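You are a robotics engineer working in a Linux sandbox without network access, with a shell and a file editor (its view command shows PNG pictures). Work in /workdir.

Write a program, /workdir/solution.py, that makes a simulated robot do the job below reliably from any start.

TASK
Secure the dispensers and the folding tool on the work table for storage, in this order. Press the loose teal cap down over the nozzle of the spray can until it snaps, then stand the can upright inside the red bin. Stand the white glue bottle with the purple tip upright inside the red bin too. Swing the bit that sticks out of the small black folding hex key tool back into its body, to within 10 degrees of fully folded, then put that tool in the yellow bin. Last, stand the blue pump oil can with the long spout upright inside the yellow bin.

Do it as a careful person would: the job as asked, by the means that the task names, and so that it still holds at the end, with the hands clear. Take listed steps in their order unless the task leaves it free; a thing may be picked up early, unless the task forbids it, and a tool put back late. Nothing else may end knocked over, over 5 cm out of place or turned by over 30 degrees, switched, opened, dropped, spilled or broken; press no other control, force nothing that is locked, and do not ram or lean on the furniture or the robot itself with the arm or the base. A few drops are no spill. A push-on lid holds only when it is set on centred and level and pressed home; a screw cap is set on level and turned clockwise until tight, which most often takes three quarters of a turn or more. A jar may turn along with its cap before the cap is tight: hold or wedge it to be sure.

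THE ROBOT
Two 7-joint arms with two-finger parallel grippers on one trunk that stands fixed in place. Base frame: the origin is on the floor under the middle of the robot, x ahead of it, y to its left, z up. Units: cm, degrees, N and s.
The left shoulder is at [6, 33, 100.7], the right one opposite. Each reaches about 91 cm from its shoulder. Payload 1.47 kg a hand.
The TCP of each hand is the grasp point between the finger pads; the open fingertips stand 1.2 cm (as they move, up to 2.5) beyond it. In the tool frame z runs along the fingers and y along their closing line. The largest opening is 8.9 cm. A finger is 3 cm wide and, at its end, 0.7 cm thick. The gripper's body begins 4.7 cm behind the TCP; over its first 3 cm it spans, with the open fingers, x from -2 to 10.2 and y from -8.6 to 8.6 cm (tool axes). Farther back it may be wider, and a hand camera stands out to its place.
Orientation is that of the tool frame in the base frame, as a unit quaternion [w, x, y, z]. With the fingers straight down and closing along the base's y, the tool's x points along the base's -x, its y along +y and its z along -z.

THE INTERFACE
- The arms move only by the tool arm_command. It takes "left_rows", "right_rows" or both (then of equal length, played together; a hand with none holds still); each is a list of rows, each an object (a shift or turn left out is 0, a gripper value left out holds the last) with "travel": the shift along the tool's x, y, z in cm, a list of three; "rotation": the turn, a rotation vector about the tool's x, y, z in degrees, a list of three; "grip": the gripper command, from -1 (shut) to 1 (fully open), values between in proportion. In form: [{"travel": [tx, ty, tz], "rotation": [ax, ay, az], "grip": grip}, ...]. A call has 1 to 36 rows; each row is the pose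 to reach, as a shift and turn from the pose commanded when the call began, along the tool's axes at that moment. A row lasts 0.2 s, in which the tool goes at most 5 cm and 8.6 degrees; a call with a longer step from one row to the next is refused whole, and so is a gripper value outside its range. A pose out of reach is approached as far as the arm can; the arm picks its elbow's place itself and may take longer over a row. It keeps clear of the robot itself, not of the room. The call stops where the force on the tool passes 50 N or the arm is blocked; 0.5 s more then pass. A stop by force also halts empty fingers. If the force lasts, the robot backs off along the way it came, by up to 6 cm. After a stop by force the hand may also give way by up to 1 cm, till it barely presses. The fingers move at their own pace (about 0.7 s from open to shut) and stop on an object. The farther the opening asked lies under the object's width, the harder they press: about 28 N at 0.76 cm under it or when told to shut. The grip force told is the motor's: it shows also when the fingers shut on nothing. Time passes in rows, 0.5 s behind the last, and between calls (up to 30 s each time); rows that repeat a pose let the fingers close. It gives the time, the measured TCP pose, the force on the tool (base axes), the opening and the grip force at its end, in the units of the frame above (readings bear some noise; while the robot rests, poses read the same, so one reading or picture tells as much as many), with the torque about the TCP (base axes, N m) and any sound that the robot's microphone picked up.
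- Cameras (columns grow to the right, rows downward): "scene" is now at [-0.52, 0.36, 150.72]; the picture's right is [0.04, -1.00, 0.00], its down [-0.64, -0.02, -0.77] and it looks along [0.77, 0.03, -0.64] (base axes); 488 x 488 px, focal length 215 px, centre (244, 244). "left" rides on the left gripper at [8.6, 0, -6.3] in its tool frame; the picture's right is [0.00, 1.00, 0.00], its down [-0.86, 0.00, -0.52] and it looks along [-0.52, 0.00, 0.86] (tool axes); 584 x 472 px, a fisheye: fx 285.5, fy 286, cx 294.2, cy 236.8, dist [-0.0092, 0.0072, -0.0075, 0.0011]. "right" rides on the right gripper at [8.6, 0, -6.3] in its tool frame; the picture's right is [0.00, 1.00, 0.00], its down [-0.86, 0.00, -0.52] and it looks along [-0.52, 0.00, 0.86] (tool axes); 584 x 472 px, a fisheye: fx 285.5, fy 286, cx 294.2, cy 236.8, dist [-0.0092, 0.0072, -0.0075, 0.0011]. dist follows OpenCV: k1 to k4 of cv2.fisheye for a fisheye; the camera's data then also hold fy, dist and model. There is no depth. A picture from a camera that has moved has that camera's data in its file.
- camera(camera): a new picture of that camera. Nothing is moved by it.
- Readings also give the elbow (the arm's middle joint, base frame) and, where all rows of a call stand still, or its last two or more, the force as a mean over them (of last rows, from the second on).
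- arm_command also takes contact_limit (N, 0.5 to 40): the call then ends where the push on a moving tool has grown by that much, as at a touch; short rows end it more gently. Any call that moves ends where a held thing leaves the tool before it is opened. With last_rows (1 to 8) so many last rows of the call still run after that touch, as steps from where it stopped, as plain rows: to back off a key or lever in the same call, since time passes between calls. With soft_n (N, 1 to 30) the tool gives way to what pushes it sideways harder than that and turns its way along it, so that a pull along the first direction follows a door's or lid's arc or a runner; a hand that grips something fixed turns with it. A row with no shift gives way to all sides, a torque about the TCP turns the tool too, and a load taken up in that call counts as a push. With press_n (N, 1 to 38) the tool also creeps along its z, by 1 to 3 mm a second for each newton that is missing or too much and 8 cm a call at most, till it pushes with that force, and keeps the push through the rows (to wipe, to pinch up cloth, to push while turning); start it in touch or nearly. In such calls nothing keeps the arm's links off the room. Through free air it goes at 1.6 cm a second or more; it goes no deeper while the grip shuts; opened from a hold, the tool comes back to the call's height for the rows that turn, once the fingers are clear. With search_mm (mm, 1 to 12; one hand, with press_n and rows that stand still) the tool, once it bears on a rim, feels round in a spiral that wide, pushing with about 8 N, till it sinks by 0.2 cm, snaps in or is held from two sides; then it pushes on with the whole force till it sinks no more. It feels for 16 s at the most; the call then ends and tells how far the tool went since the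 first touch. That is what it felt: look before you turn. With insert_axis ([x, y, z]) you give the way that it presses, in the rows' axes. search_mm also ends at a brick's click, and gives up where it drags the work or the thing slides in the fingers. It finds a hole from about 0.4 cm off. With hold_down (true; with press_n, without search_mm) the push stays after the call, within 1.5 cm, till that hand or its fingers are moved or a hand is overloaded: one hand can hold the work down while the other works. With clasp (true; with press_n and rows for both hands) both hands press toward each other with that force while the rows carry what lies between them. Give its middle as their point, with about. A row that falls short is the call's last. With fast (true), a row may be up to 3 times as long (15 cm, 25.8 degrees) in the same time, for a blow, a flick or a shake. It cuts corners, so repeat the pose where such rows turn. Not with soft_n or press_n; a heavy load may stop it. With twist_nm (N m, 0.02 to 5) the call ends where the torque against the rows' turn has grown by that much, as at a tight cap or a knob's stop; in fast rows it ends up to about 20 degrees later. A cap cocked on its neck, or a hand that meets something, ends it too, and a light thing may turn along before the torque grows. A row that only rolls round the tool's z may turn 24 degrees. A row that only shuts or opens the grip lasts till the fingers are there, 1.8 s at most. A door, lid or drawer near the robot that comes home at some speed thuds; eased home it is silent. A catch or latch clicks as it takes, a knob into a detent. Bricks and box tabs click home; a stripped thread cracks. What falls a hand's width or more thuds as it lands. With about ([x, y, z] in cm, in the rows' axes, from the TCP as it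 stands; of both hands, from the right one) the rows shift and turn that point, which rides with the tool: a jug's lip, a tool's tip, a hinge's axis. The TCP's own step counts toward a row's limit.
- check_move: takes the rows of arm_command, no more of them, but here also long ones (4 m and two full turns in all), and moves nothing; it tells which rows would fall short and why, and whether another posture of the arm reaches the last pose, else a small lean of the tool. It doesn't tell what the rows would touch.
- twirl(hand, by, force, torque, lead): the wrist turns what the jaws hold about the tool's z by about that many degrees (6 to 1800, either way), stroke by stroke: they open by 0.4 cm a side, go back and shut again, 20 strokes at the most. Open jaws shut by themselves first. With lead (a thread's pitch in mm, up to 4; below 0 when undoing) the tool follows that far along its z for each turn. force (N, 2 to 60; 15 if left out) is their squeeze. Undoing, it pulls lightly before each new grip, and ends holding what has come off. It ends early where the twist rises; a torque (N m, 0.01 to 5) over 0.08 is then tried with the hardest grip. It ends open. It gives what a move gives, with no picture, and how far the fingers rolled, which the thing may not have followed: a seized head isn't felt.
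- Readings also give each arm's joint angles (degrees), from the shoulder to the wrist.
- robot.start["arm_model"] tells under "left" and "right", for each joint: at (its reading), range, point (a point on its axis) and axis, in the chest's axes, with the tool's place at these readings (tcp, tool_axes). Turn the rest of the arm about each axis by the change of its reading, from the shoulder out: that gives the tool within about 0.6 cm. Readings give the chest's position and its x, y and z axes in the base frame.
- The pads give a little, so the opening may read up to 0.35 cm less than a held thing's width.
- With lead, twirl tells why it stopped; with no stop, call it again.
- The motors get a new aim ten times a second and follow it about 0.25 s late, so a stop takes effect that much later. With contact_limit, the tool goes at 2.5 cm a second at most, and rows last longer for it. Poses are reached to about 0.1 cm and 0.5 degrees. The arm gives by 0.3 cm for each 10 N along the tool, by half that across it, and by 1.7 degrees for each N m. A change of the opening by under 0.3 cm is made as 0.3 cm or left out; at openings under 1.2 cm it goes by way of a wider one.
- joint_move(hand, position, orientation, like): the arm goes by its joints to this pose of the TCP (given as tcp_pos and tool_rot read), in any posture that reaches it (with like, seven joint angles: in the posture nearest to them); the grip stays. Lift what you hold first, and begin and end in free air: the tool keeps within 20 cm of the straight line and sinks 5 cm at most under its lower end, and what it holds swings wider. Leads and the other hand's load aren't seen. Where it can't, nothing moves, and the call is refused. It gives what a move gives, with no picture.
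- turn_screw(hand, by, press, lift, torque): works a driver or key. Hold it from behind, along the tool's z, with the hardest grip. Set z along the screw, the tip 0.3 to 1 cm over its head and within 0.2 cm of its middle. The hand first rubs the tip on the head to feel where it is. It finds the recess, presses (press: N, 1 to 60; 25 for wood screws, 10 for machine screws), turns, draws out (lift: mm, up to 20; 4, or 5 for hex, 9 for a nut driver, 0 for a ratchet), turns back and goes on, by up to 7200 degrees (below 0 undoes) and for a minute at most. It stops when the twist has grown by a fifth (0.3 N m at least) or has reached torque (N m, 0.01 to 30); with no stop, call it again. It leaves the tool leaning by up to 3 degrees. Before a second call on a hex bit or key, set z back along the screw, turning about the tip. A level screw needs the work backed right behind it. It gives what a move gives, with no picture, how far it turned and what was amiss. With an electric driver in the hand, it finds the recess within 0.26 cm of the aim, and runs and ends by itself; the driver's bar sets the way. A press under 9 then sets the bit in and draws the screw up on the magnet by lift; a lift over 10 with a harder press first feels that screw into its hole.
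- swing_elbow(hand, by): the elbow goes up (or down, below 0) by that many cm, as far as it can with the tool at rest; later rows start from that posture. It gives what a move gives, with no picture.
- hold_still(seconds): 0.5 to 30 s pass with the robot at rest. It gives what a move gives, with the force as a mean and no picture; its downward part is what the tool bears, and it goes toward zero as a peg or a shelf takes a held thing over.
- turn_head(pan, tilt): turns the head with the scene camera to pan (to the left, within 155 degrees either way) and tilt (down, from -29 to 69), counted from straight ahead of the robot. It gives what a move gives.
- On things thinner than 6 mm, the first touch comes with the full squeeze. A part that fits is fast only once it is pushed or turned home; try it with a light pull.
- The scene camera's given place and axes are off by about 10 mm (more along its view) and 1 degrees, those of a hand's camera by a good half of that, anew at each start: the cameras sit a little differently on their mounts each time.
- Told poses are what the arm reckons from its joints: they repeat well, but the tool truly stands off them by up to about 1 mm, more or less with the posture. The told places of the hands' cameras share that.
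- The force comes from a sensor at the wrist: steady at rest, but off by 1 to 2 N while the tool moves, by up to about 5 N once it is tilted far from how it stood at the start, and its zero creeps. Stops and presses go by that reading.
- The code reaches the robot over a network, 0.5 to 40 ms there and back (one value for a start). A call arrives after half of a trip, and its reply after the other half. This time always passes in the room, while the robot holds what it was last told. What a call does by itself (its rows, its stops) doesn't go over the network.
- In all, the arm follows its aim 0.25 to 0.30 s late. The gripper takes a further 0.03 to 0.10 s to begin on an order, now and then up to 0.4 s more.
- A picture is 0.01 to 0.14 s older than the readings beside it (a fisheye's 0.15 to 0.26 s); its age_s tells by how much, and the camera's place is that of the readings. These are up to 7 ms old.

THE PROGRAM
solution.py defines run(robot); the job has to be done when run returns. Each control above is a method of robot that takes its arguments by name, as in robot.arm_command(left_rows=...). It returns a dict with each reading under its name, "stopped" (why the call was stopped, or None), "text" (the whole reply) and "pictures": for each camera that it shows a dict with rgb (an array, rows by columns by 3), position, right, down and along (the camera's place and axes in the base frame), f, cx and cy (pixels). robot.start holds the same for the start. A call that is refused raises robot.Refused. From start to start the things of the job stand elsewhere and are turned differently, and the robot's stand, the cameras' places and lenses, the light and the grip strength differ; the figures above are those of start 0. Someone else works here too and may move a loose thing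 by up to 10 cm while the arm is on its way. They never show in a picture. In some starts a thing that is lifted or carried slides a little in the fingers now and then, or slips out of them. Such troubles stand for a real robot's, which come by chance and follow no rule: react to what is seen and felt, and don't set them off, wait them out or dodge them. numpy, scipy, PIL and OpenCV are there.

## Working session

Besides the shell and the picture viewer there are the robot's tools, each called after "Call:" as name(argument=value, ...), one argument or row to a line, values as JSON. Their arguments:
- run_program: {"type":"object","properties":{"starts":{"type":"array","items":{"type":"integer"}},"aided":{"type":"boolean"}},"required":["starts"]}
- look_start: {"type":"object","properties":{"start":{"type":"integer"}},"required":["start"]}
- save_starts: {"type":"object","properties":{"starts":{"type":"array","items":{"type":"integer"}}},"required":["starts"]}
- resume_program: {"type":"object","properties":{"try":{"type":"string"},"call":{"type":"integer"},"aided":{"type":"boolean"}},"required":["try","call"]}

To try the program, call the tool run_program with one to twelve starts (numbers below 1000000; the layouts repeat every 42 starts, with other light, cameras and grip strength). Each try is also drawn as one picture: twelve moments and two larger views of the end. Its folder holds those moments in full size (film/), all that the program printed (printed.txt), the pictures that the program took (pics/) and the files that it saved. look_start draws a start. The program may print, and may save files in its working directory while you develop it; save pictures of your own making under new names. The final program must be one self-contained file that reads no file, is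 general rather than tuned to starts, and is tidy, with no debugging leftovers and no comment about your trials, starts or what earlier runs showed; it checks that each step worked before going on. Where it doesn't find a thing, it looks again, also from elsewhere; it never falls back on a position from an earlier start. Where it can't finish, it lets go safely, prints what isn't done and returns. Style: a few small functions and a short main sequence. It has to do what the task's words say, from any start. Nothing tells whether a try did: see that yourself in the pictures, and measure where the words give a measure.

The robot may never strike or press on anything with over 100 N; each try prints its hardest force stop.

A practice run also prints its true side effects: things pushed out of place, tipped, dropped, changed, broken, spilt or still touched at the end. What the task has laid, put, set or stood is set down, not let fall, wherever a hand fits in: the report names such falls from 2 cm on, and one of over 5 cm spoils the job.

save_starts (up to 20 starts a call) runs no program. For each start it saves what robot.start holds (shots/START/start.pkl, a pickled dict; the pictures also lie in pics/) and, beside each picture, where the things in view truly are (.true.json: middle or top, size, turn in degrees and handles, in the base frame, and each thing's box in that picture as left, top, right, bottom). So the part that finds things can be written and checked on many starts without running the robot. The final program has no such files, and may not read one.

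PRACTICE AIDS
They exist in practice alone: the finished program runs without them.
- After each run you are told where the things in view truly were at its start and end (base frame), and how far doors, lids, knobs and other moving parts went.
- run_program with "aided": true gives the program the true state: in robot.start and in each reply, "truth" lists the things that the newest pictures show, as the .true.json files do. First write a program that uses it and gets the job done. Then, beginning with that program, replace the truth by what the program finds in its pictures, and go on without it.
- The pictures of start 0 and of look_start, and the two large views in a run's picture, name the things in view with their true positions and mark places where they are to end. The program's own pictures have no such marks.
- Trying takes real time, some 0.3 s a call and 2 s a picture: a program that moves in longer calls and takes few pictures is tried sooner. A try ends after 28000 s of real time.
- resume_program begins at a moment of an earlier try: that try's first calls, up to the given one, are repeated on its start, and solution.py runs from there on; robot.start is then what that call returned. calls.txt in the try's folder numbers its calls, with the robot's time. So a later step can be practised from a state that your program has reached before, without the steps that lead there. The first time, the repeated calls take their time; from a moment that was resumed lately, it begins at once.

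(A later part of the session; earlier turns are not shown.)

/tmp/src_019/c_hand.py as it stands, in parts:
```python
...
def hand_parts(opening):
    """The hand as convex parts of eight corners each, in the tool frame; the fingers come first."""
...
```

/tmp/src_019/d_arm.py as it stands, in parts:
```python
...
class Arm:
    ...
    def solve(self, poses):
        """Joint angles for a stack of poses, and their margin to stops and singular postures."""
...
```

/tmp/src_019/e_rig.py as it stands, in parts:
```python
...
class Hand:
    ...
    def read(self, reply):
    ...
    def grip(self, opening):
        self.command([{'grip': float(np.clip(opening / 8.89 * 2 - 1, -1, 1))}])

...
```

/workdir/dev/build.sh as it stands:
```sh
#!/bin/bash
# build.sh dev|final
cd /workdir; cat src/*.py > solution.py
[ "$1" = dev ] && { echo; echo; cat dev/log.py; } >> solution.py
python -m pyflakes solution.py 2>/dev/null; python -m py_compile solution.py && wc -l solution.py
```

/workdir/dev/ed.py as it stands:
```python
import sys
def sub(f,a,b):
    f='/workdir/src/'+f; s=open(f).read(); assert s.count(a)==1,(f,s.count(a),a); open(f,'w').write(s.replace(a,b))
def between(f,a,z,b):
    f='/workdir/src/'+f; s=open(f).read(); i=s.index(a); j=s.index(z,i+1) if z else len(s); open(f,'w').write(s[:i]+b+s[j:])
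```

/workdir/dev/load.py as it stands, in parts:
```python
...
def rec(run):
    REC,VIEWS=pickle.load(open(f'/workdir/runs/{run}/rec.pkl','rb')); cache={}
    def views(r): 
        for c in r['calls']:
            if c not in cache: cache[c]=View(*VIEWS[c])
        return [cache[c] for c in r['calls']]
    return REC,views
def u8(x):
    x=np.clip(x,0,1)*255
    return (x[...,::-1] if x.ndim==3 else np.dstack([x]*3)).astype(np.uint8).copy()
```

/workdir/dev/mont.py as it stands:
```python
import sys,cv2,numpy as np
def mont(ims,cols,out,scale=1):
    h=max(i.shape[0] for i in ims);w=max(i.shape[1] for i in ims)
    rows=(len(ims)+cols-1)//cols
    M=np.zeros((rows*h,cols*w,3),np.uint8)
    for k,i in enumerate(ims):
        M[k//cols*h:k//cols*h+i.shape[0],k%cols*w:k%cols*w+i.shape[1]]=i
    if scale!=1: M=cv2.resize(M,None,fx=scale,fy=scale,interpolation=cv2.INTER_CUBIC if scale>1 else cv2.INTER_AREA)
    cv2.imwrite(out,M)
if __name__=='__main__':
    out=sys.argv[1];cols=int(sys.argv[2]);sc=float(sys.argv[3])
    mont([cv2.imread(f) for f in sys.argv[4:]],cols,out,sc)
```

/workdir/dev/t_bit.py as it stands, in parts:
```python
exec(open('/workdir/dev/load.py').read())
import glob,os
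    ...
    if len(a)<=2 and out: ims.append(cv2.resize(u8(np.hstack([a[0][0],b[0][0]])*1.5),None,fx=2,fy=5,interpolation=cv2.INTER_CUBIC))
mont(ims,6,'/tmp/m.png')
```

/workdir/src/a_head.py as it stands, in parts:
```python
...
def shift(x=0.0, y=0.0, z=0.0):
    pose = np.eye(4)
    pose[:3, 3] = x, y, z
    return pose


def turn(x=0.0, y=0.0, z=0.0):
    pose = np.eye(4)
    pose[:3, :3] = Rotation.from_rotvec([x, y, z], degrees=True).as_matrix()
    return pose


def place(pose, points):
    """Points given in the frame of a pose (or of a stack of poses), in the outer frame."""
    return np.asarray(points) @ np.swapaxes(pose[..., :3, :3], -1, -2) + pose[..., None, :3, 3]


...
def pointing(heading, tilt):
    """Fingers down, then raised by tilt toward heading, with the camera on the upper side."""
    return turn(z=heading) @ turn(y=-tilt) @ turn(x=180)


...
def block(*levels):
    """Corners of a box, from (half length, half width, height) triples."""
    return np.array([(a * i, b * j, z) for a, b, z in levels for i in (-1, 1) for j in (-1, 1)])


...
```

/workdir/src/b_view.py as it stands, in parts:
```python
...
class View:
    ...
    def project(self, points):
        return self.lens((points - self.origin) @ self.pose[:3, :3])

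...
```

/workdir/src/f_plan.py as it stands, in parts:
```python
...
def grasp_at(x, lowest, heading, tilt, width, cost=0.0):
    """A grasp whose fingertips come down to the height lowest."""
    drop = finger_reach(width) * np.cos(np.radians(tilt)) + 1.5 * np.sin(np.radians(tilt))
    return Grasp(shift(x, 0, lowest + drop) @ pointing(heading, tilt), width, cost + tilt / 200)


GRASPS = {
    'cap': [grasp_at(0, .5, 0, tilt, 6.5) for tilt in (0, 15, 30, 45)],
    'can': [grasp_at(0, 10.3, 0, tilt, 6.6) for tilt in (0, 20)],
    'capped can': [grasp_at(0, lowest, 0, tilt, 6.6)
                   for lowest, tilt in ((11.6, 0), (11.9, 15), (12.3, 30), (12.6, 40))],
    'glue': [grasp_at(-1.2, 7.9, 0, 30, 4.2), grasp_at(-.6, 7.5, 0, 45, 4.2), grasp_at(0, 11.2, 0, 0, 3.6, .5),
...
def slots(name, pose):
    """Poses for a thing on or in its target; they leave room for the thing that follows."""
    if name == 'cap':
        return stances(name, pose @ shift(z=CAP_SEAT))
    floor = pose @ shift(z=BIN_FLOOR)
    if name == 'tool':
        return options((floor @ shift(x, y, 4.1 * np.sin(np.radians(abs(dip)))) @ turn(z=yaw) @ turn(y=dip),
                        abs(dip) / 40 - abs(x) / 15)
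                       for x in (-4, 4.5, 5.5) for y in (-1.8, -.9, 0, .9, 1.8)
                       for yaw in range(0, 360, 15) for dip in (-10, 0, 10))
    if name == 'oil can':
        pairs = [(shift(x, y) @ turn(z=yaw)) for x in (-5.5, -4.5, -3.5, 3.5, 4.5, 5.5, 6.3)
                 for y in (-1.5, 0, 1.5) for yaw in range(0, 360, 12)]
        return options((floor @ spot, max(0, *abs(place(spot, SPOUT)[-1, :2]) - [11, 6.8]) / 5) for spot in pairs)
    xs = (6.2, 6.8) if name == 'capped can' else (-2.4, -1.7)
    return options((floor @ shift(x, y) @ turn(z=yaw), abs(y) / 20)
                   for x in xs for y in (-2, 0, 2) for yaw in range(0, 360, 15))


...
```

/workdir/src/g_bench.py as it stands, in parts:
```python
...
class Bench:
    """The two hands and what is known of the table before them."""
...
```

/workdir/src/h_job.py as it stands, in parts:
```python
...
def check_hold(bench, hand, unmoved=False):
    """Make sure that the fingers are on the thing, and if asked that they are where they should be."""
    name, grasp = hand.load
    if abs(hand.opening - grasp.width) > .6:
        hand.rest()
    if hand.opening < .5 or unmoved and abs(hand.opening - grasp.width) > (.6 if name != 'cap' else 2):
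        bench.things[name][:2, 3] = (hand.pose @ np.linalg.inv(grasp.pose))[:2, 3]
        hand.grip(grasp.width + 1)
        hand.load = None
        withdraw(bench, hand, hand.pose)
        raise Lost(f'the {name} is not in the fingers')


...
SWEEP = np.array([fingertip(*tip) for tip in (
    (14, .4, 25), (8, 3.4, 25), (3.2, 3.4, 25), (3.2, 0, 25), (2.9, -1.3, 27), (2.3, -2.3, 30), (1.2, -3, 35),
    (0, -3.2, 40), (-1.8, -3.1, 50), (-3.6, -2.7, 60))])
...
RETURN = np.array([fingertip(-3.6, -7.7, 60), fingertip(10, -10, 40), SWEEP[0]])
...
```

```bash
cd /workdir && for s in 1 2 4 7; do echo == $s; sed -n '9,32p' runs/020_start$s/log.txt | grep -v "see can" | cut -c1-170; done
```

```text
== 1
[56 65s]   see cap n2 q 0.90 [51.97 18.05 71.57]  moved 0.0 err [-0.03  0.05] ttilt 0
[56 65s] plan cap home=True left grasp [0] gap 2.4 (0s)
[61 75s]   see cap n1 q 0.45 [51.93 18.04 71.57]  moved 0.0 err [-0.07  0.04] ttilt 0
[63 80s]   hold cap l w 5.92 F [-0.8  0.3  3.2] z 0.06
[64 81s]   hold cap l w 5.92 F [0.  0.  0.2] z 2.94
[64 81s] pick l [51.99 18.06 76.99] w 5.92 F [0.  0.  0.2] q [  18   21    0  125    0   34 -122] (0s)
[65 86s]   hold cap l w 5.92 F [0.2 0.3 0.1] z 19.55
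[65 86s] carry l [52.16  4.54 93.6 ] w 5.92 F [0.2 0.3 0.1] q [  22   15   10  103   -3   62 -146] (0s)
[67 87s]   hold cap l w 5.92 F [0.2 0.2 0.1] z 19.56
[67 87s] carry l [52.16  4.55 93.61] w 5.92 F [0.2 0.2 0.1] q [  22   15   10  103   -3   62 -146] (0s)
[69 90s]   !! arm_command stopped in row 4 (left hand): the force on the tool changed  snap
[69 90s]   hold cap l w 5.11 F [-0.1  1.7  3.5] z 17.29
[71 92s] set_down False l [52.26  4.53 93.57] w 6.05 F [0.2 0.  0. ] q [  22   16   11  103   -3   62 -146] (0s)
[71 92s] put_home False (0s)
[73 108s]   hold cap l w 6.05 F [ 0.2 -0.2  0.6] z 6.56
[73 108s] carry l [54.95 18.09 80.61] w 6.05 F [ 0.2 -0.2  0.6] q [ 31  22 -15 118   8  41  71] (0s)
[75 113s]   hold cap l w 6.05 F [0.2 0.3 0.9] z -0.46
[77 118s] set_down True l [55.05 18.   98.62] w 7.56 F [0.6 0.  0.1] q [ 32   8 -16 105   2  68  75] (0s)
[77 118s] put_aside  (0s)
[89 128s]   see cap n2 q 0.18 [50.64 -2.55 71.57]  moved 21.0 err [-1.66 -7.05] ttilt 0
[95 133s]   see cap n2 q 0.20 [47.16 -6.7  71.57]  moved 25.9 err [ -5.14 -11.2 ] ttilt 0
== 2
[56 69s]   see cap n2 q 0.88 [56.95 23.01 71.58]  moved 0.0 err [-0.05  0.01] ttilt 0
[56 69s] plan cap home=True NONE (0s)
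[56 69s] plan cap home=False NONE (0s)
[62 74s] plan can home=False left grasp [0] gap 2.1 (0s)
[69 88s]   hold can l w 6.55 F [ 0.2 -0.5  0.1] z 0.04
[70 89s]   hold can l w 6.55 F [-0.3  0.  -3.2] z 2.99
[70 89s] pick l [55.92 13.11 86.82] w 6.55 F [-0.3  0.  -3.2] q [  21   19    1  109   -1   52 -147] (0s)
[71 93s]   hold can l w 6.55 F [-0.4 -0.1 -3. ] z 6.53
[71 93s] carry l [67.05 12.02 90.36] w 6.55 F [-0.4 -0.1 -3. ] q [  20   38   -1   73    1   68 -132] (0s)
[73 98s]   hold can l w 6.55 F [ 0.3  0.  -2.2] z 0.01
[75 102s] set_down True l [66.92 11.95 98.53] w 7.59 F [-0.2 -0.1 -0.5] q [  19   37    1   62   -1   81 -130] (0s)
[75 102s] put_aside  (0s)
[75 102s] make_room  (1s)
[87 113s]   see cap n2 q 0.90 [56.97 23.   71.58]  moved 0.0 err [-0.03  0.  ] ttilt 0
[87 113s] plan cap home=True left grasp [2] gap 0.9 (0s)
[92 120s]   see cap n1 q 0.71 [56.91 22.93 71.58]  moved 0.1 err [-0.09 -0.07] ttilt 0
[94 125s]   hold cap l w 5.88 F [-0.3  0.   0.4] z 0.03
[96 127s]   hold cap l w 5.88 F [-0.3  0.1 -0.2] z 2.98
[97 128s] pick l [56.93 23.01 77.5 ] w 5.88 F [-0.4  0.1 -0.2] q [ 23  26  -4 120 -48  39 119] (0s)
[98 134s]   hold cap l w 5.88 F [-0.2  0.4 -0.4] z 19.59
== 4
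[56 70s]   see cap n2 q 0.88 [56.9  28.09 71.6 ]  moved 0.1 err [-0.1   0.09] ttilt 0
[56 70s] plan cap home=True left grasp [0] gap 3.0 (0s)
[61 79s]   see cap n1 q 0.58 [56.94 28.1  71.6 ]  moved 0.0 err [-0.06  0.1 ] ttilt 0
[63 84s]   hold cap l w 5.92 F [-0.9  0.   3. ] z 0.09
[64 85s]   hold cap l w 5.92 F [0.  0.  0.1] z 2.86
[64 85s] pick l [56.78 28.09 76.93] w 5.92 F [0.  0.  0.1] q [   4   25    1  120   -1   35 -144] (0s)
[65 91s]   hold cap l w 5.92 F [-0.1  0.   0.1] z 19.52
[65 91s] carry l [70.53 23.68 93.59] w 5.92 F [-0.1  0.   0.1] q [   7   39    2   67   -1   74 -151] (0s)
[67 92s]   hold cap l w 5.92 F [-0.1  0.1  0.1] z 19.51
[67 92s] carry l [70.51 23.69 93.58] w 5.92 F [-0.1  0.1  0.1] q [   7   39    2   67   -1   74 -151] (0s)
[69 95s]   hold cap l w 6.0 F [-0.2  0.   0.7] z 17.69
[70 96s] set_down False l [70.39 23.65 93.57] w 6.0 F [ 0.2 -0.2  0.4] q [   6   39    3   67   -2   75 -151] (0s)
[70 96s] put_home False (0s)
[71 101s]   hold cap l w 6.0 F [0.  0.4 0.7] z 6.48
[71 101s] carry l [57.95 24.01 80.55] w 6.0 F [0.  0.4 0.7] q [   7   23    3  115   -2   42 -139] (0s)
[73 106s]   hold cap l w 6.0 F [-0.2  0.3  1. ] z -0.5
[75 111s] set_down True l [57.88 23.99 98.59] w 7.52 F [0.  0.1 0.2] q [   7   10    3  102   -1   68 -140] (0s)
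[75 111s] put_aside  (0s)
[87 122s]   see cap n2 q 0.19 [71.91 29.94 71.6 ]  moved 15.1 err [3.61 5.74] ttilt 38
[93 128s]   see cap n2 q 0.22 [69.46 17.65 71.6 ]  moved 13.1 err [ 1.16 -6.55] ttilt 38
[125 163s]   see cap n10 q 0.16 [71.82 20.13 71.6 ]  moved 14.4 err [ 3.52 -4.07] ttilt 38
== 7
[56 70s]   see cap n2 q 0.88 [61.98 23.05 71.62]  moved 0.0 err [-0.02  0.05] ttilt 0
[56 70s] plan cap home=True NONE (0s)
[56 70s] plan cap home=False NONE (0s)
[62 76s] plan can home=False left grasp [0] gap 3.0 (0s)
[69 90s]   hold can l w 6.6 F [-0.4 -0.2  0.4] z -0.02
[70 91s]   hold can l w 6.6 F [ 0.1 -0.2 -2.9] z 3.03
[70 91s] pick l [59.63 13.76 86.9 ] w 6.6 F [ 0.1 -0.2 -2.9] q [  19   24    1  101    0   54 -150] (0s)
[71 95s]   hold can l w 6.6 F [ 0.1 -0.4 -2.7] z 6.49
[71 95s] carry l [61.04  8.99 90.36] w 6.6 F [ 0.1 -0.4 -2.7] q [  24   28    0   89    0   63 -127] (0s)
[73 100s]   hold can l w 6.6 F [ 0.2 -0.6 -2.3] z 0.01
[75 104s] set_down True l [60.97  9.02 98.62] w 7.66 F [ 0.1 -0.4  0. ] q [  22   26    2   80   -1   75 -126] (0s)
[75 104s] put_aside  (0s)
[75 104s] make_room  (1s)
[87 116s]   see cap n2 q 0.90 [61.98 23.09 71.62]  moved 0.0 err [-0.02  0.09] ttilt 0
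[87 116s] plan cap home=True left grasp [3] gap 0.6 (0s)
[92 124s]   see cap n1 q 0.78 [61.83 23.12 71.62]  moved 0.2 err [-0.17  0.12] ttilt 0
[94 129s]   hold cap l w 5.97 F [-1.  -0.6  3.6] z 0.06
[95 131s]   hold cap l w 5.97 F [-0.3 -0.7  0.3] z 2.97
[95 131s] pick l [61.94 23.04 77.55] w 5.97 F [-0.3 -0.7  0.3] q [ 23  30  -4 118 -82  36 132] (0s)
[96 137s]   hold cap l w 5.97 F [-0.2 -0.2  0.3] z 19.45
```

```bash
cd /workdir && cat > /tmp/e.py <<'E'
exec(open('/workdir/dev/ed.py').read())
sub('h_job.py',"""            if name == 'cap':
                hand.grip(grasp.width - .5)     # eased, the thin cap is round and finds its seat
""","")
sub('h_job.py',"(.6 if name != 'cap' else 2)",".6")
sub('f_plan.py',"grasp_at(0, .5, 0, tilt, 6.5)","grasp_at(0, .7, 0, tilt, 6.2)")
E
python /tmp/e.py; dev/build.sh dev
```

```text
1289 solution.py
```

Call:
run_program(
  starts=[1,2,4,7],
  aided=true,
)

```text
start 1: the program ran to its end; ended at 569 s after 351 calls; force stops 0; side effects: oil can tipped; oil can on the floor; picture: runs/021_start1/film.png
truly, at the start (base frame, cm): contact cleaner can middle [52.3, 4.5, 79.6], turned 19.0 degrees; parts bin top [55.5, -14.3, 71.9], turned 98.0 degrees; glue bottle middle [50.0, -35.5, 80.2], turned -84.0 degrees; folding hex key tool middle [65.1, 10.7, 72.6], turned -23.0 degrees; parts bin middle [55.6, 39.3, 77.7], turned 123.0 degrees; oil can middle [52.4, -55.2, 80.8], turned 89.0 degrees; parts bin top [55.6, 39.3, 71.9], turned 123.0 degrees; lid middle [52.0, 18.0, 73.8], turned 90.0 degrees; parts bin middle [55.5, -14.3, 77.7], turned 98.0 degrees
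truly, at the end (base frame, cm): contact cleaner can middle [62.0, -13.6, 80.0], turned -3.0 degrees; parts bin top [55.5, -14.3, 71.9], turned 98.0 degrees; glue bottle middle [54.3, -16.5, 80.6], turned -37.0 degrees; folding hex key tool middle [59.0, 42.5, 73.0], turned 33.0 degrees; parts bin middle [55.6, 39.3, 77.7], turned 123.0 degrees; oil can middle [57.5, 0.3, 5.0], turned -110.0 degrees; parts bin top [55.6, 39.3, 71.9], turned 123.0 degrees; grey fan plug middle [50.0, -77.5, 93.0], turned -180.0 degrees
truly, parts that move: fold-out cross-head bit turns from 0 (shut) to 180 (open) degrees: 178 at the start, -0 to 178 on the way, 0.1 at the end; five millimetre hex key turns from 0 (shut) to 180 (open) degrees: 0 at the start, 0 to 0.2 on the way, 0.2 at the end; six millimetre hex key turns from 0 (shut) to 180 (open) degrees: 0 at the start, 0 to 0.2 on the way, 0.2 at the end; four millimetre hex key turns from 0 (shut) to 180 (open) degrees: 0 at the start, 0 to 0.2 on the way, 0.2 at the end; three millimetre hex key turns from 0 (shut) to 180 (open) degrees: 0 at the start, 0 to 0.1 on the way, 0.1 at the end; hand vacuum switch turns from -11 (shut) to 11 (open) degrees: -11 at the start, -11 to -11 on the way, -11 at the end; dust cup release button slides from 0 (shut) to 3 (open) mm: -0 at the start, -0 to -0 on the way, -0 at the end; fan rotor turns from 0 (shut) to 360 (open) degrees: -0 at the start, -0 to -0 on the way, -0 at the end
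Stopped: the oil can cannot be found. Not done: standing the oil can in the yellow bin

start 2: the program ran to its end; ended at 198 s after 155 calls; force stops 0; side effects: contact cleaner/cap on the floor; picture: runs/021_start2/film.png
truly, at the start (base frame, cm): contact cleaner can middle [56.0, 13.1, 79.6], turned 95.0 degrees; parts bin top [62.8, -2.8, 71.9], turned -89.0 degrees; glue bottle middle [56.1, -26.3, 80.2], turned 2.0 degrees; folding hex key tool middle [67.9, 20.9, 72.6], turned -154.0 degrees; parts bin middle [60.1, 38.6, 77.7], turned -72.0 degrees; oil can middle [53.9, -51.7, 80.8], turned -86.0 degrees; parts bin top [60.1, 38.6, 71.9], turned -72.0 degrees; lid middle [57.0, 23.0, 73.8], turned 90.0 degrees; parts bin middle [62.8, -2.8, 77.7], turned -89.0 degrees
truly, at the end (base frame, cm): contact cleaner can middle [61.4, -17.9, 79.6], turned 12.0 degrees; parts bin top [62.8, -2.8, 71.9], turned -89.0 degrees; glue bottle middle [56.1, -26.3, 80.2], turned 2.0 degrees; fold-out cross-head bit middle [70.0, 16.1, 72.5], turned to 178.0 degrees (shut 0.0, open 180.0); folding hex key tool middle [67.9, 20.9, 72.6], turned -154.0 degrees; parts bin middle [60.1, 38.6, 77.7], turned -72.0 degrees; oil can middle [53.9, -51.7, 80.8], turned -86.0 degrees; parts bin top [60.1, 38.6, 71.9], turned -72.0 degrees; grey fan plug middle [55.0, -72.5, 93.0], turned 180.0 degrees
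truly, parts that move: fold-out cross-head bit turns from 0 (shut) to 180 (open) degrees: 178 at the start, 178 to 178 on the way, 178 at the end; six millimetre hex key turns from 0 (shut) to 180 (open) degrees: 0 at the start, 0 to 0 on the way, 0 at the end; five millimetre hex key turns from 0 (shut) to 180 (open) degrees: 0 at the start, 0 to 0 on the way, 0 at the end; hand vacuum switch turns from -11 (shut) to 11 (open) degrees: -11 at the start, -11 to -11 on the way, -11 at the end; fan rotor turns from 0 (shut) to 360 (open) degrees: -0 at the start, -0 to -0 on the way, -0 at the end; four millimetre hex key turns from 0 (shut) to 180 (open) degrees: 0 at the start, 0 to 0 on the way, 0 at the end; two millimetre hex key turns from 0 (shut) to 180 (open) degrees: 0 at the start, 0 to 0 on the way, 0 at the end; three millimetre hex key turns from 0 (shut) to 180 (open) degrees: 0 at the start, 0 to 0 on the way, 0 at the end
Stopped: the cap cannot be found. Not done: capping the spray can; standing the can in the red bin; standing the glue in the red bin; folding the tool and putting it in the yellow bin; standing the oil can in the yellow bin

start 4: the program ran to its end; ended at 464 s after 276 calls; force stops 0; side effects: none; picture: runs/021_start4/film.png
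truly, at the start (base frame, cm): contact cleaner can middle [70.5, 23.6, 79.6], turned -85.0 degrees; glue bottle middle [67.3, -23.9, 80.2], turned 168.0 degrees; fold-out cross-head bit middle [56.2, 13.8, 72.5], turned to 178.0 degrees (shut 0.0, open 180.0); folding hex key tool middle [53.6, 18.4, 72.6], turned -149.0 degrees; parts bin middle [63.1, 47.8, 77.7], turned 38.0 degrees; oil can middle [58.2, -50.8, 80.8], turned -131.0 degrees; parts bin middle [65.4, -3.4, 77.7], turned 8.0 degrees
truly, at the end (base frame, cm): contact cleaner can middle [66.3, -9.8, 80.0], turned -107.0 degrees; parts bin top [65.4, -3.4, 71.9], turned 8.0 degrees; glue bottle middle [65.0, -1.9, 80.6], turned 128.0 degrees; fold-out cross-head bit middle [66.5, 44.5, 73.1], turned to 0.1 degrees (shut 0.0, open 180.0); folding hex key tool middle [65.4, 43.9, 73.0], turned -52.0 degrees; parts bin middle [63.1, 47.8, 77.7], turned 38.0 degrees; oil can middle [60.5, 47.7, 81.2], turned 81.0 degrees; parts bin top [63.1, 47.8, 71.9], turned 38.0 degrees; grey fan plug middle [55.0, -67.5, 93.0], turned -180.0 degrees
truly, parts that move: fold-out cross-head bit turns from 0 (shut) to 180 (open) degrees: 178 at the start, -0 to 178 on the way, 0.1 at the end; four millimetre hex key turns from 0 (shut) to 180 (open) degrees: 0 at the start, 0 to 0.1 on the way, 0.1 at the end; five millimetre hex key turns from 0 (shut) to 180 (open) degrees: 0 at the start, 0 to 0.1 on the way, 0.1 at the end; six millimetre hex key turns from 0 (shut) to 180 (open) degrees: 0 at the start, 0 to 0.1 on the way, 0.1 at the end; three millimetre hex key turns from 0 (shut) to 180 (open) degrees: 0 at the start, 0 to 0.1 on the way, 0.1 at the end; two millimetre hex key turns from 0 (shut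) to 180 (open) degrees: 0 at the start, 0 to 0.1 on the way, 0.1 at the end; fan rotor turns from 0 (shut) to 360 (open) degrees: -0 at the start, -0 to -0 on the way, -0 at the end; hand vacuum switch turns from -11 (shut) to 11 (open) degrees: -11 at the start, -11 to -11 on the way, -11 at the end

start 7: the program ran to its end; ended at 272 s after 199 calls; force stops 0; side effects: contact cleaner tipped; contact cleaner/cap on the floor; contact cleaner was dropped, not set down; contact cleaner can was let fall 7 cm into its place; picture: runs/021_start7/film.png
truly, at the start (base frame, cm): contact cleaner can middle [59.6, 13.7, 79.6], turned 171.0 degrees; glue bottle middle [60.6, -30.5, 80.2], turned -170.0 degrees; fold-out cross-head bit middle [70.2, 14.4, 72.5], turned to 178.0 degrees (shut 0.0, open 180.0); folding hex key tool middle [71.2, 19.6, 72.6], turned 171.0 degrees; parts bin middle [64.9, 40.4, 77.7], turned 175.0 degrees; oil can middle [84.5, -46.5, 80.8], turned -166.0 degrees; lid middle [62.0, 23.0, 73.8], turned 90.0 degrees
truly, at the end (base frame, cm): contact cleaner can middle [70.3, 8.7, 74.8], turned 67.0 degrees; parts bin top [66.9, -10.5, 71.9], turned 174.0 degrees; glue bottle middle [60.6, -30.5, 80.2], turned -170.0 degrees; fold-out cross-head bit middle [70.2, 14.6, 72.2], turned to 169.3 degrees (shut 0.0, open 180.0); folding hex key tool middle [71.2, 19.7, 72.6], turned 171.0 degrees; parts bin middle [64.9, 40.4, 77.7], turned 175.0 degrees; oil can middle [84.5, -46.5, 80.8], turned -166.0 degrees; parts bin top [64.9, 40.4, 71.9], turned 175.0 degrees; grey fan plug middle [60.0, -72.5, 93.0], turned -180.0 degrees
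truly, parts that move: fold-out cross-head bit turns from 0 (shut) to 180 (open) degrees: 178 at the start, 169.3 to 178 on the way, 169.3 at the end; six millimetre hex key turns from 0 (shut) to 180 (open) degrees: 0 at the start, 0 to 0 on the way, 0 at the end; five millimetre hex key turns from 0 (shut) to 180 (open) degrees: 0 at the start, 0 to 0 on the way, 0 at the end; four millimetre hex key turns from 0 (shut) to 180 (open) degrees: 0 at the start, 0 to 0 on the way, 0 at the end; three millimetre hex key turns from 0 (shut) to 180 (open) degrees: 0 at the start, 0 to 0 on the way, 0 at the end; two millimetre hex key turns from 0 (shut) to 180 (open) degrees: 0 at the start, 0 to 0 on the way, 0 at the end; hand vacuum switch turns from -11 (shut) to 11 (open) degrees: -11 at the start, -11 to -11 on the way, -11 at the end
Stopped: the capped can cannot be found. Not done: standing the can in the red bin; standing the glue in the red bin; folding the tool and putting it in the yellow bin; standing the oil can in the yellow bin
```

```bash
cd /workdir && python dev/dg.py 021; for s in 1 2 7; do echo == $s; grep -B3 -A3 -E "left the tool|thud" runs/021_start$s/log.txt | grep -v " see " | cut -c1-150; done
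```

```text
== 021_start1
[43 48s] height 71.61 area [46. 101. -75.2 70. ] free 318 
[144 203s] see red bin n1 q 0.49 [55.69 -14.35 71.61] face 0.15/0.00 yaw 8 moved 0.2 err [0.19 -0.05] -0.4
[181 265s] !! refused joint_move it found no way there; nothing moved
[187 281s] bit in air 0.28
[201 314s] bit in air 0.32
[205 320s] !! refused joint_move it found no way there; nothing moved
[207 330s] fold False bit 0.0 keys [0.1, 0.1, 0.1, 0.1, 0.1] depth [2.01 2.27 2.57] (1s)
[234 378s] !! refused joint_move it found no way there; nothing moved
[240 392s] bit in air 0.26
[254 425s] bit in air 0.14
[258 431s] !! refused joint_move it found no way there; nothing moved
[260 440s] fold True bit 0.0 keys [0.2, 0.2, 0.2, 0.0, 0.2] depth [1.88 2.22 2.55] (1s)
[296 508s] !! arm_command stopped in row 18 (right hand): the held thing left the tool thud
[297 509s] !! hold_still None thud
[299 512s] carry raised Lost('the oil can is not in the fingers')
[299 512s] put_aside raised Lost('the oil can is not in the fingers')
[312 525s] see oil can n2 q 0.00 [51.84 8.98 71.61] face 0.00/0.20 yaw 89 moved 0.0 err [-4.67 11.41] -160.6 ttilt 91
[318 532s] see oil can n2 q 0.00 [51.84 8.98 71.61] face 0.00/0.42 yaw 89 moved 0.0 err [-4.67 11.41] -160.6 ttilt 91
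[350 568s] see oil can n10 q 0.02 [52.61 9.54 71.68] face 0.05/0.29 yaw 52 tilt 9 moved 1.0 err [-3.9 11.97] 161.7 ttilt 91
[351 569s] real 1101
   cap l[0] 2.4; ^5.92; =6.51 z13.08; capped can r[0] 3.0; ^6.61; =6.61 z0.43; glue r[0] 2.1; ^4.13; =4.13 z0.43; tool l[1] 3.0; ^4.09; =4.09 z0.02; tool l[1] 3.0; ^4.09; =4.09 z0.72; oil can NONE; oil can > r[0] 3.0; ^0.88
== 021_start2
[43 50s] height 71.47 area [50. 105. -67. 70.] free 298 
[74 98s] !! arm_command stopped in row 3 (right hand): the held thing left the tool;
[77 103s] make_room (1s)
[99 135s] !! arm_command stopped in row 22 (left hand): the held thing left the tool; thud
[100 136s] !! hold_still None thud
[102 139s] carry raised Lost('the cap is not in the fingers')
[102 139s] put_home raised Lost('the cap is not in the fingers')
[116 155s] see cap n2 q 0.00 [47. -4.72 71.47] moved 18.8 err [-9.9 -27.92]
[122 161s] see cap n2 q 0.04 [58.37 -15.96 71.47] moved 26.2 err [1.47 -39.16]
[154 197s] see cap n10 q 0.00 [47. -59.72 71.47] moved 70.9 err [-9.9 -82.92]
[155 198s] real 342
   cap NONE; cap > NONE; can > r[0] 2.2; ^6.55; =1.57 z5.0; cap l[3] 1.1; ^5.96
== 021_start4
[43 50s] height 71.58 area [50. 105. -61. 70.] free 242 
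[181 271s] bit in air 0.53
[195 305s] bit in air 0.22
[199 314s] fold True bit 0.0 keys [0.0, 0.0, 0.0, 0.0, 0.0] depth [1.91 2.18 2.48] (1s)
[276 464s] real 855
   cap l[0] 3.0; ^5.88; =6.52 z13.04; capped can l[2] 3.0; ^6.56; =6.56 z0.42; glue r[3] 2.7; ^3.35; =3.35 z0.41; tool l[5] 3.0; ^4.08; =4.08 z0.57; oil can NONE; oil can > r[0] 3.0; ^0.88; =0.88 z0.01; oil can l[0] 3.0; ^0.88; =0.88 z0.35
== 021_start7
[43 51s] height 71.61 area [55. 110. -71.2 70. ] free 249 
[75 102s] make_room (1s)
[98 135s] see can n1 q 0.12 [53.97 19.81 71.61] moved 13.0 err [-7.13 10.91]
[143 209s] !! arm_command stopped in row 6 (left hand): the held thing left the tool; pop, thud
[144 210s] !! hold_still None thud
[146 213s] carry raised Lost('the capped can is not in the fingers')
[146 213s] put_home raised Lost('the capped can is not in the fingers')
[153 222s] see red bin n2 q 0.88 [66.86 -10.37 71.61] face 0.65/0.00 yaw 84 moved 2.6 err [-0.04 0.13] -0.0
[160 231s] see capped can n2 q 0.23 [65.91 10.52 71.61] moved 5.0 err [-4.39 1.82] ttilt 90
[166 236s] see capped can n2 q 0.21 [66.25 11.61 71.61] moved 5.7 err [-4.05 2.91] ttilt 90
[198 270s] see capped can n10 q 0.26 [139.27 23.39 71.61] moved 79.4 err [68.97 14.69] ttilt 90
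[199 272s] real 493
   cap NONE; cap > NONE; can > l[0] 3.0; ^6.6; =6.6 z0.0; cap l[2] 0.7; ^5.91; =6.47 z13.1; capped can l[1] 3.0; ^6.6
== 1
[293 495s]   hold oil can r w 0.88 F [ 0.7 -0.4  0.1] z 0.05
[294 496s]   hold oil can r w 0.88 F [ 0.  -0.6 -4.2] z 2.92
[294 496s] pick r [ 52.45 -54.19  90.01] w 0.88 F [ 0.  -0.6 -4.2] q [ -24   12    0  114    0   54 -114] (0s)
[296 508s]   !! arm_command stopped in row 18 (right hand): the held thing left the tool thud
[296 508s]   hold oil can r w 0.0 F [0.2 0.1 0.2] z 8.89
[297 509s]   !! hold_still None thud
[299 512s] carry raised Lost('the oil can is not in the fingers')
[299 512s] put_aside raised Lost('the oil can is not in the fingers')
== 2
[71 87s] pick r [55.94 13.06 86.62] w 6.55 F [ 0.   0.4 -3.3] q [  41   49    3   62   -2   70 -136] (0s)
[73 97s]   hold can r w 6.55 F [ 0.2  0.3 -3.1] z 6.47
[73 97s] carry r [ 60.89 -17.98  90.19] w 6.55 F [ 0.2  0.3 -3.1] q [ 30  23 -17  98   8  60 -79] (0s)
[74 98s]   !! arm_command stopped in row 3 (right hand): the held thing left the tool; 
[74 98s]   hold can r w 1.57 F [0.7 0.3 3.3] z 5.0
[77 103s] set_down True r [ 61.06 -18.06  98.56] w 7.59 F [-0.4  0.2 -0.1] q [ 28  20 -16  89   5  72 -78] (0s)
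[77 103s] put_aside  (0s)
--
[97 129s]   hold cap l w 5.96 F [-0.4  0.   0.6] z 0.06
[98 130s]   hold cap l w 5.96 F [-0.1  0.4  0. ] z 2.98
[98 130s] pick l [56.91 23.09 77.65] w 5.96 F [-0.1  0.4  0. ] q [ 30  33  -4 112 -54  57 136] (0s)
[99 135s]   !! arm_command stopped in row 22 (left hand): the held thing left the tool; thud
[99 135s]   hold cap l w 0.0 F [-0.3  0.6 -0.5] z 19.65
[100 136s]   !! hold_still None thud
[102 139s] carry raised Lost('the cap is not in the fingers')
[102 139s] put_home raised Lost('the cap is not in the fingers')
== 7
[141 206s]   hold capped can l w 6.6 F [ 0.2 -0.7 -0.2] z -0.06
[142 207s]   hold capped can l w 6.6 F [ 0.1 -0.6 -2.7] z 3.01
[142 207s] pick l [61.15  9.02 88.79] w 6.6 F [ 0.1 -0.6 -2.7] q [ 29  27  -1  96 -17  55  87] (0s)
[143 209s]   !! arm_command stopped in row 6 (left hand): the held thing left the tool;  pop, thud
[143 209s]   hold capped can l w 0.0 F [ 0.  -0.8 -0.3] z 11.24
[144 210s]   !! hold_still None thud
[146 213s] carry raised Lost('the capped can is not in the fingers')
[146 213s] put_home raised Lost('the capped can is not in the fingers')
```

```bash
cd /workdir && cat > /tmp/a.py <<'E'
exec(open('/workdir/dev/load.py').read())
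class R: start=pickle.load(open('shots/1/start.pkl','rb'))
b=Bench(R); b.height=71.5; holder=b.hands[0]
for gi in (0,1,3,4,5,7):
  grasp=GRASPS['tool'][gi]; line=f'g{gi}: '
  for x in (45,55,65):
   for y in (14,):
    for z in (30,36,42):
        poses=np.array([shift(x,y,71.5+z)@pointing(h,t)@turn(z=r) for h in range(-130,-9,20) for t in range(30,91,15) for r in range(0,360,30)])
        frames,m=poses@np.linalg.inv(grasp.pose),[holder.arm.solve(poses)[1]]
        m.append(2*(place(poses,hand_parts(4.1).reshape(-1,3))[...,2].min(1)-71.5-20))
        for pose in (*SWEEP[[0,2,-1]],*RETURN[:2]):
            low=place(frames@pose,hand_parts(0).reshape(-1,3))[...,2].min(1)
            m+=[b.hands[1].arm.solve(frames@pose)[1],2*(low-71.5-20)]
        line+=f' {x},{z}:{np.min(m,0).max():.0f}'
  print(line)
E
python /tmp/a.py; cat > /tmp/b.py <<'E'
exec(open('/workdir/dev/load.py').read())
ims=[]
for run in ('021_start1','021_start4'):
    REC,views=rec(run)
    for r in REC:
        if r['name']=='air':
            v=views(r)[0]; P=r['pose']; c=v.project(place(P,[[4,0,1]]))[0]; k=3
            M=np.array([[k,0,170-k*c[0]],[0,k,200-k*c[1]]]); im=cv2.warpAffine(u8(v.rgb*1.3),M,(340,400),flags=cv2.INTER_CUBIC)
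            for x in v.project(place(P,block((1.15,.7,0))+[5.65,-.2,1.1])): cv2.circle(im,tuple(int(a) for a in M@[*x,1]),2,(0,255,0),-1)
            cv2.putText(im,f"{r['q']:.2f}",(5,20),0,.6,(0,255,0)); ims.append(im)
mont(ims,4,'/tmp/m.png')
E
python /tmp/b.py
```

```text
g0:  45,30:8 45,36:13 45,42:19 55,30:8 55,36:13 55,42:21 65,30:5 65,36:15 65,42:21
g1:  45,30:1 45,36:13 45,42:18 55,30:2 55,36:13 55,42:18 65,30:5 65,36:14 65,42:18
g3:  45,30:-1 45,36:5 45,42:11 55,30:-1 55,36:5 55,42:11 65,30:-11 65,36:1 65,42:13
g4:  45,30:0 45,36:12 45,42:20 55,30:0 55,36:12 55,42:22 65,30:0 65,36:11 65,42:22
g5:  45,30:4 45,36:15 45,42:17 55,30:4 55,36:16 55,42:19 65,30:4 65,36:16 65,42:19
g7:  45,30:9 45,36:16 45,42:21 55,30:9 55,36:20 55,42:21 65,30:9 65,36:17 65,42:21
```

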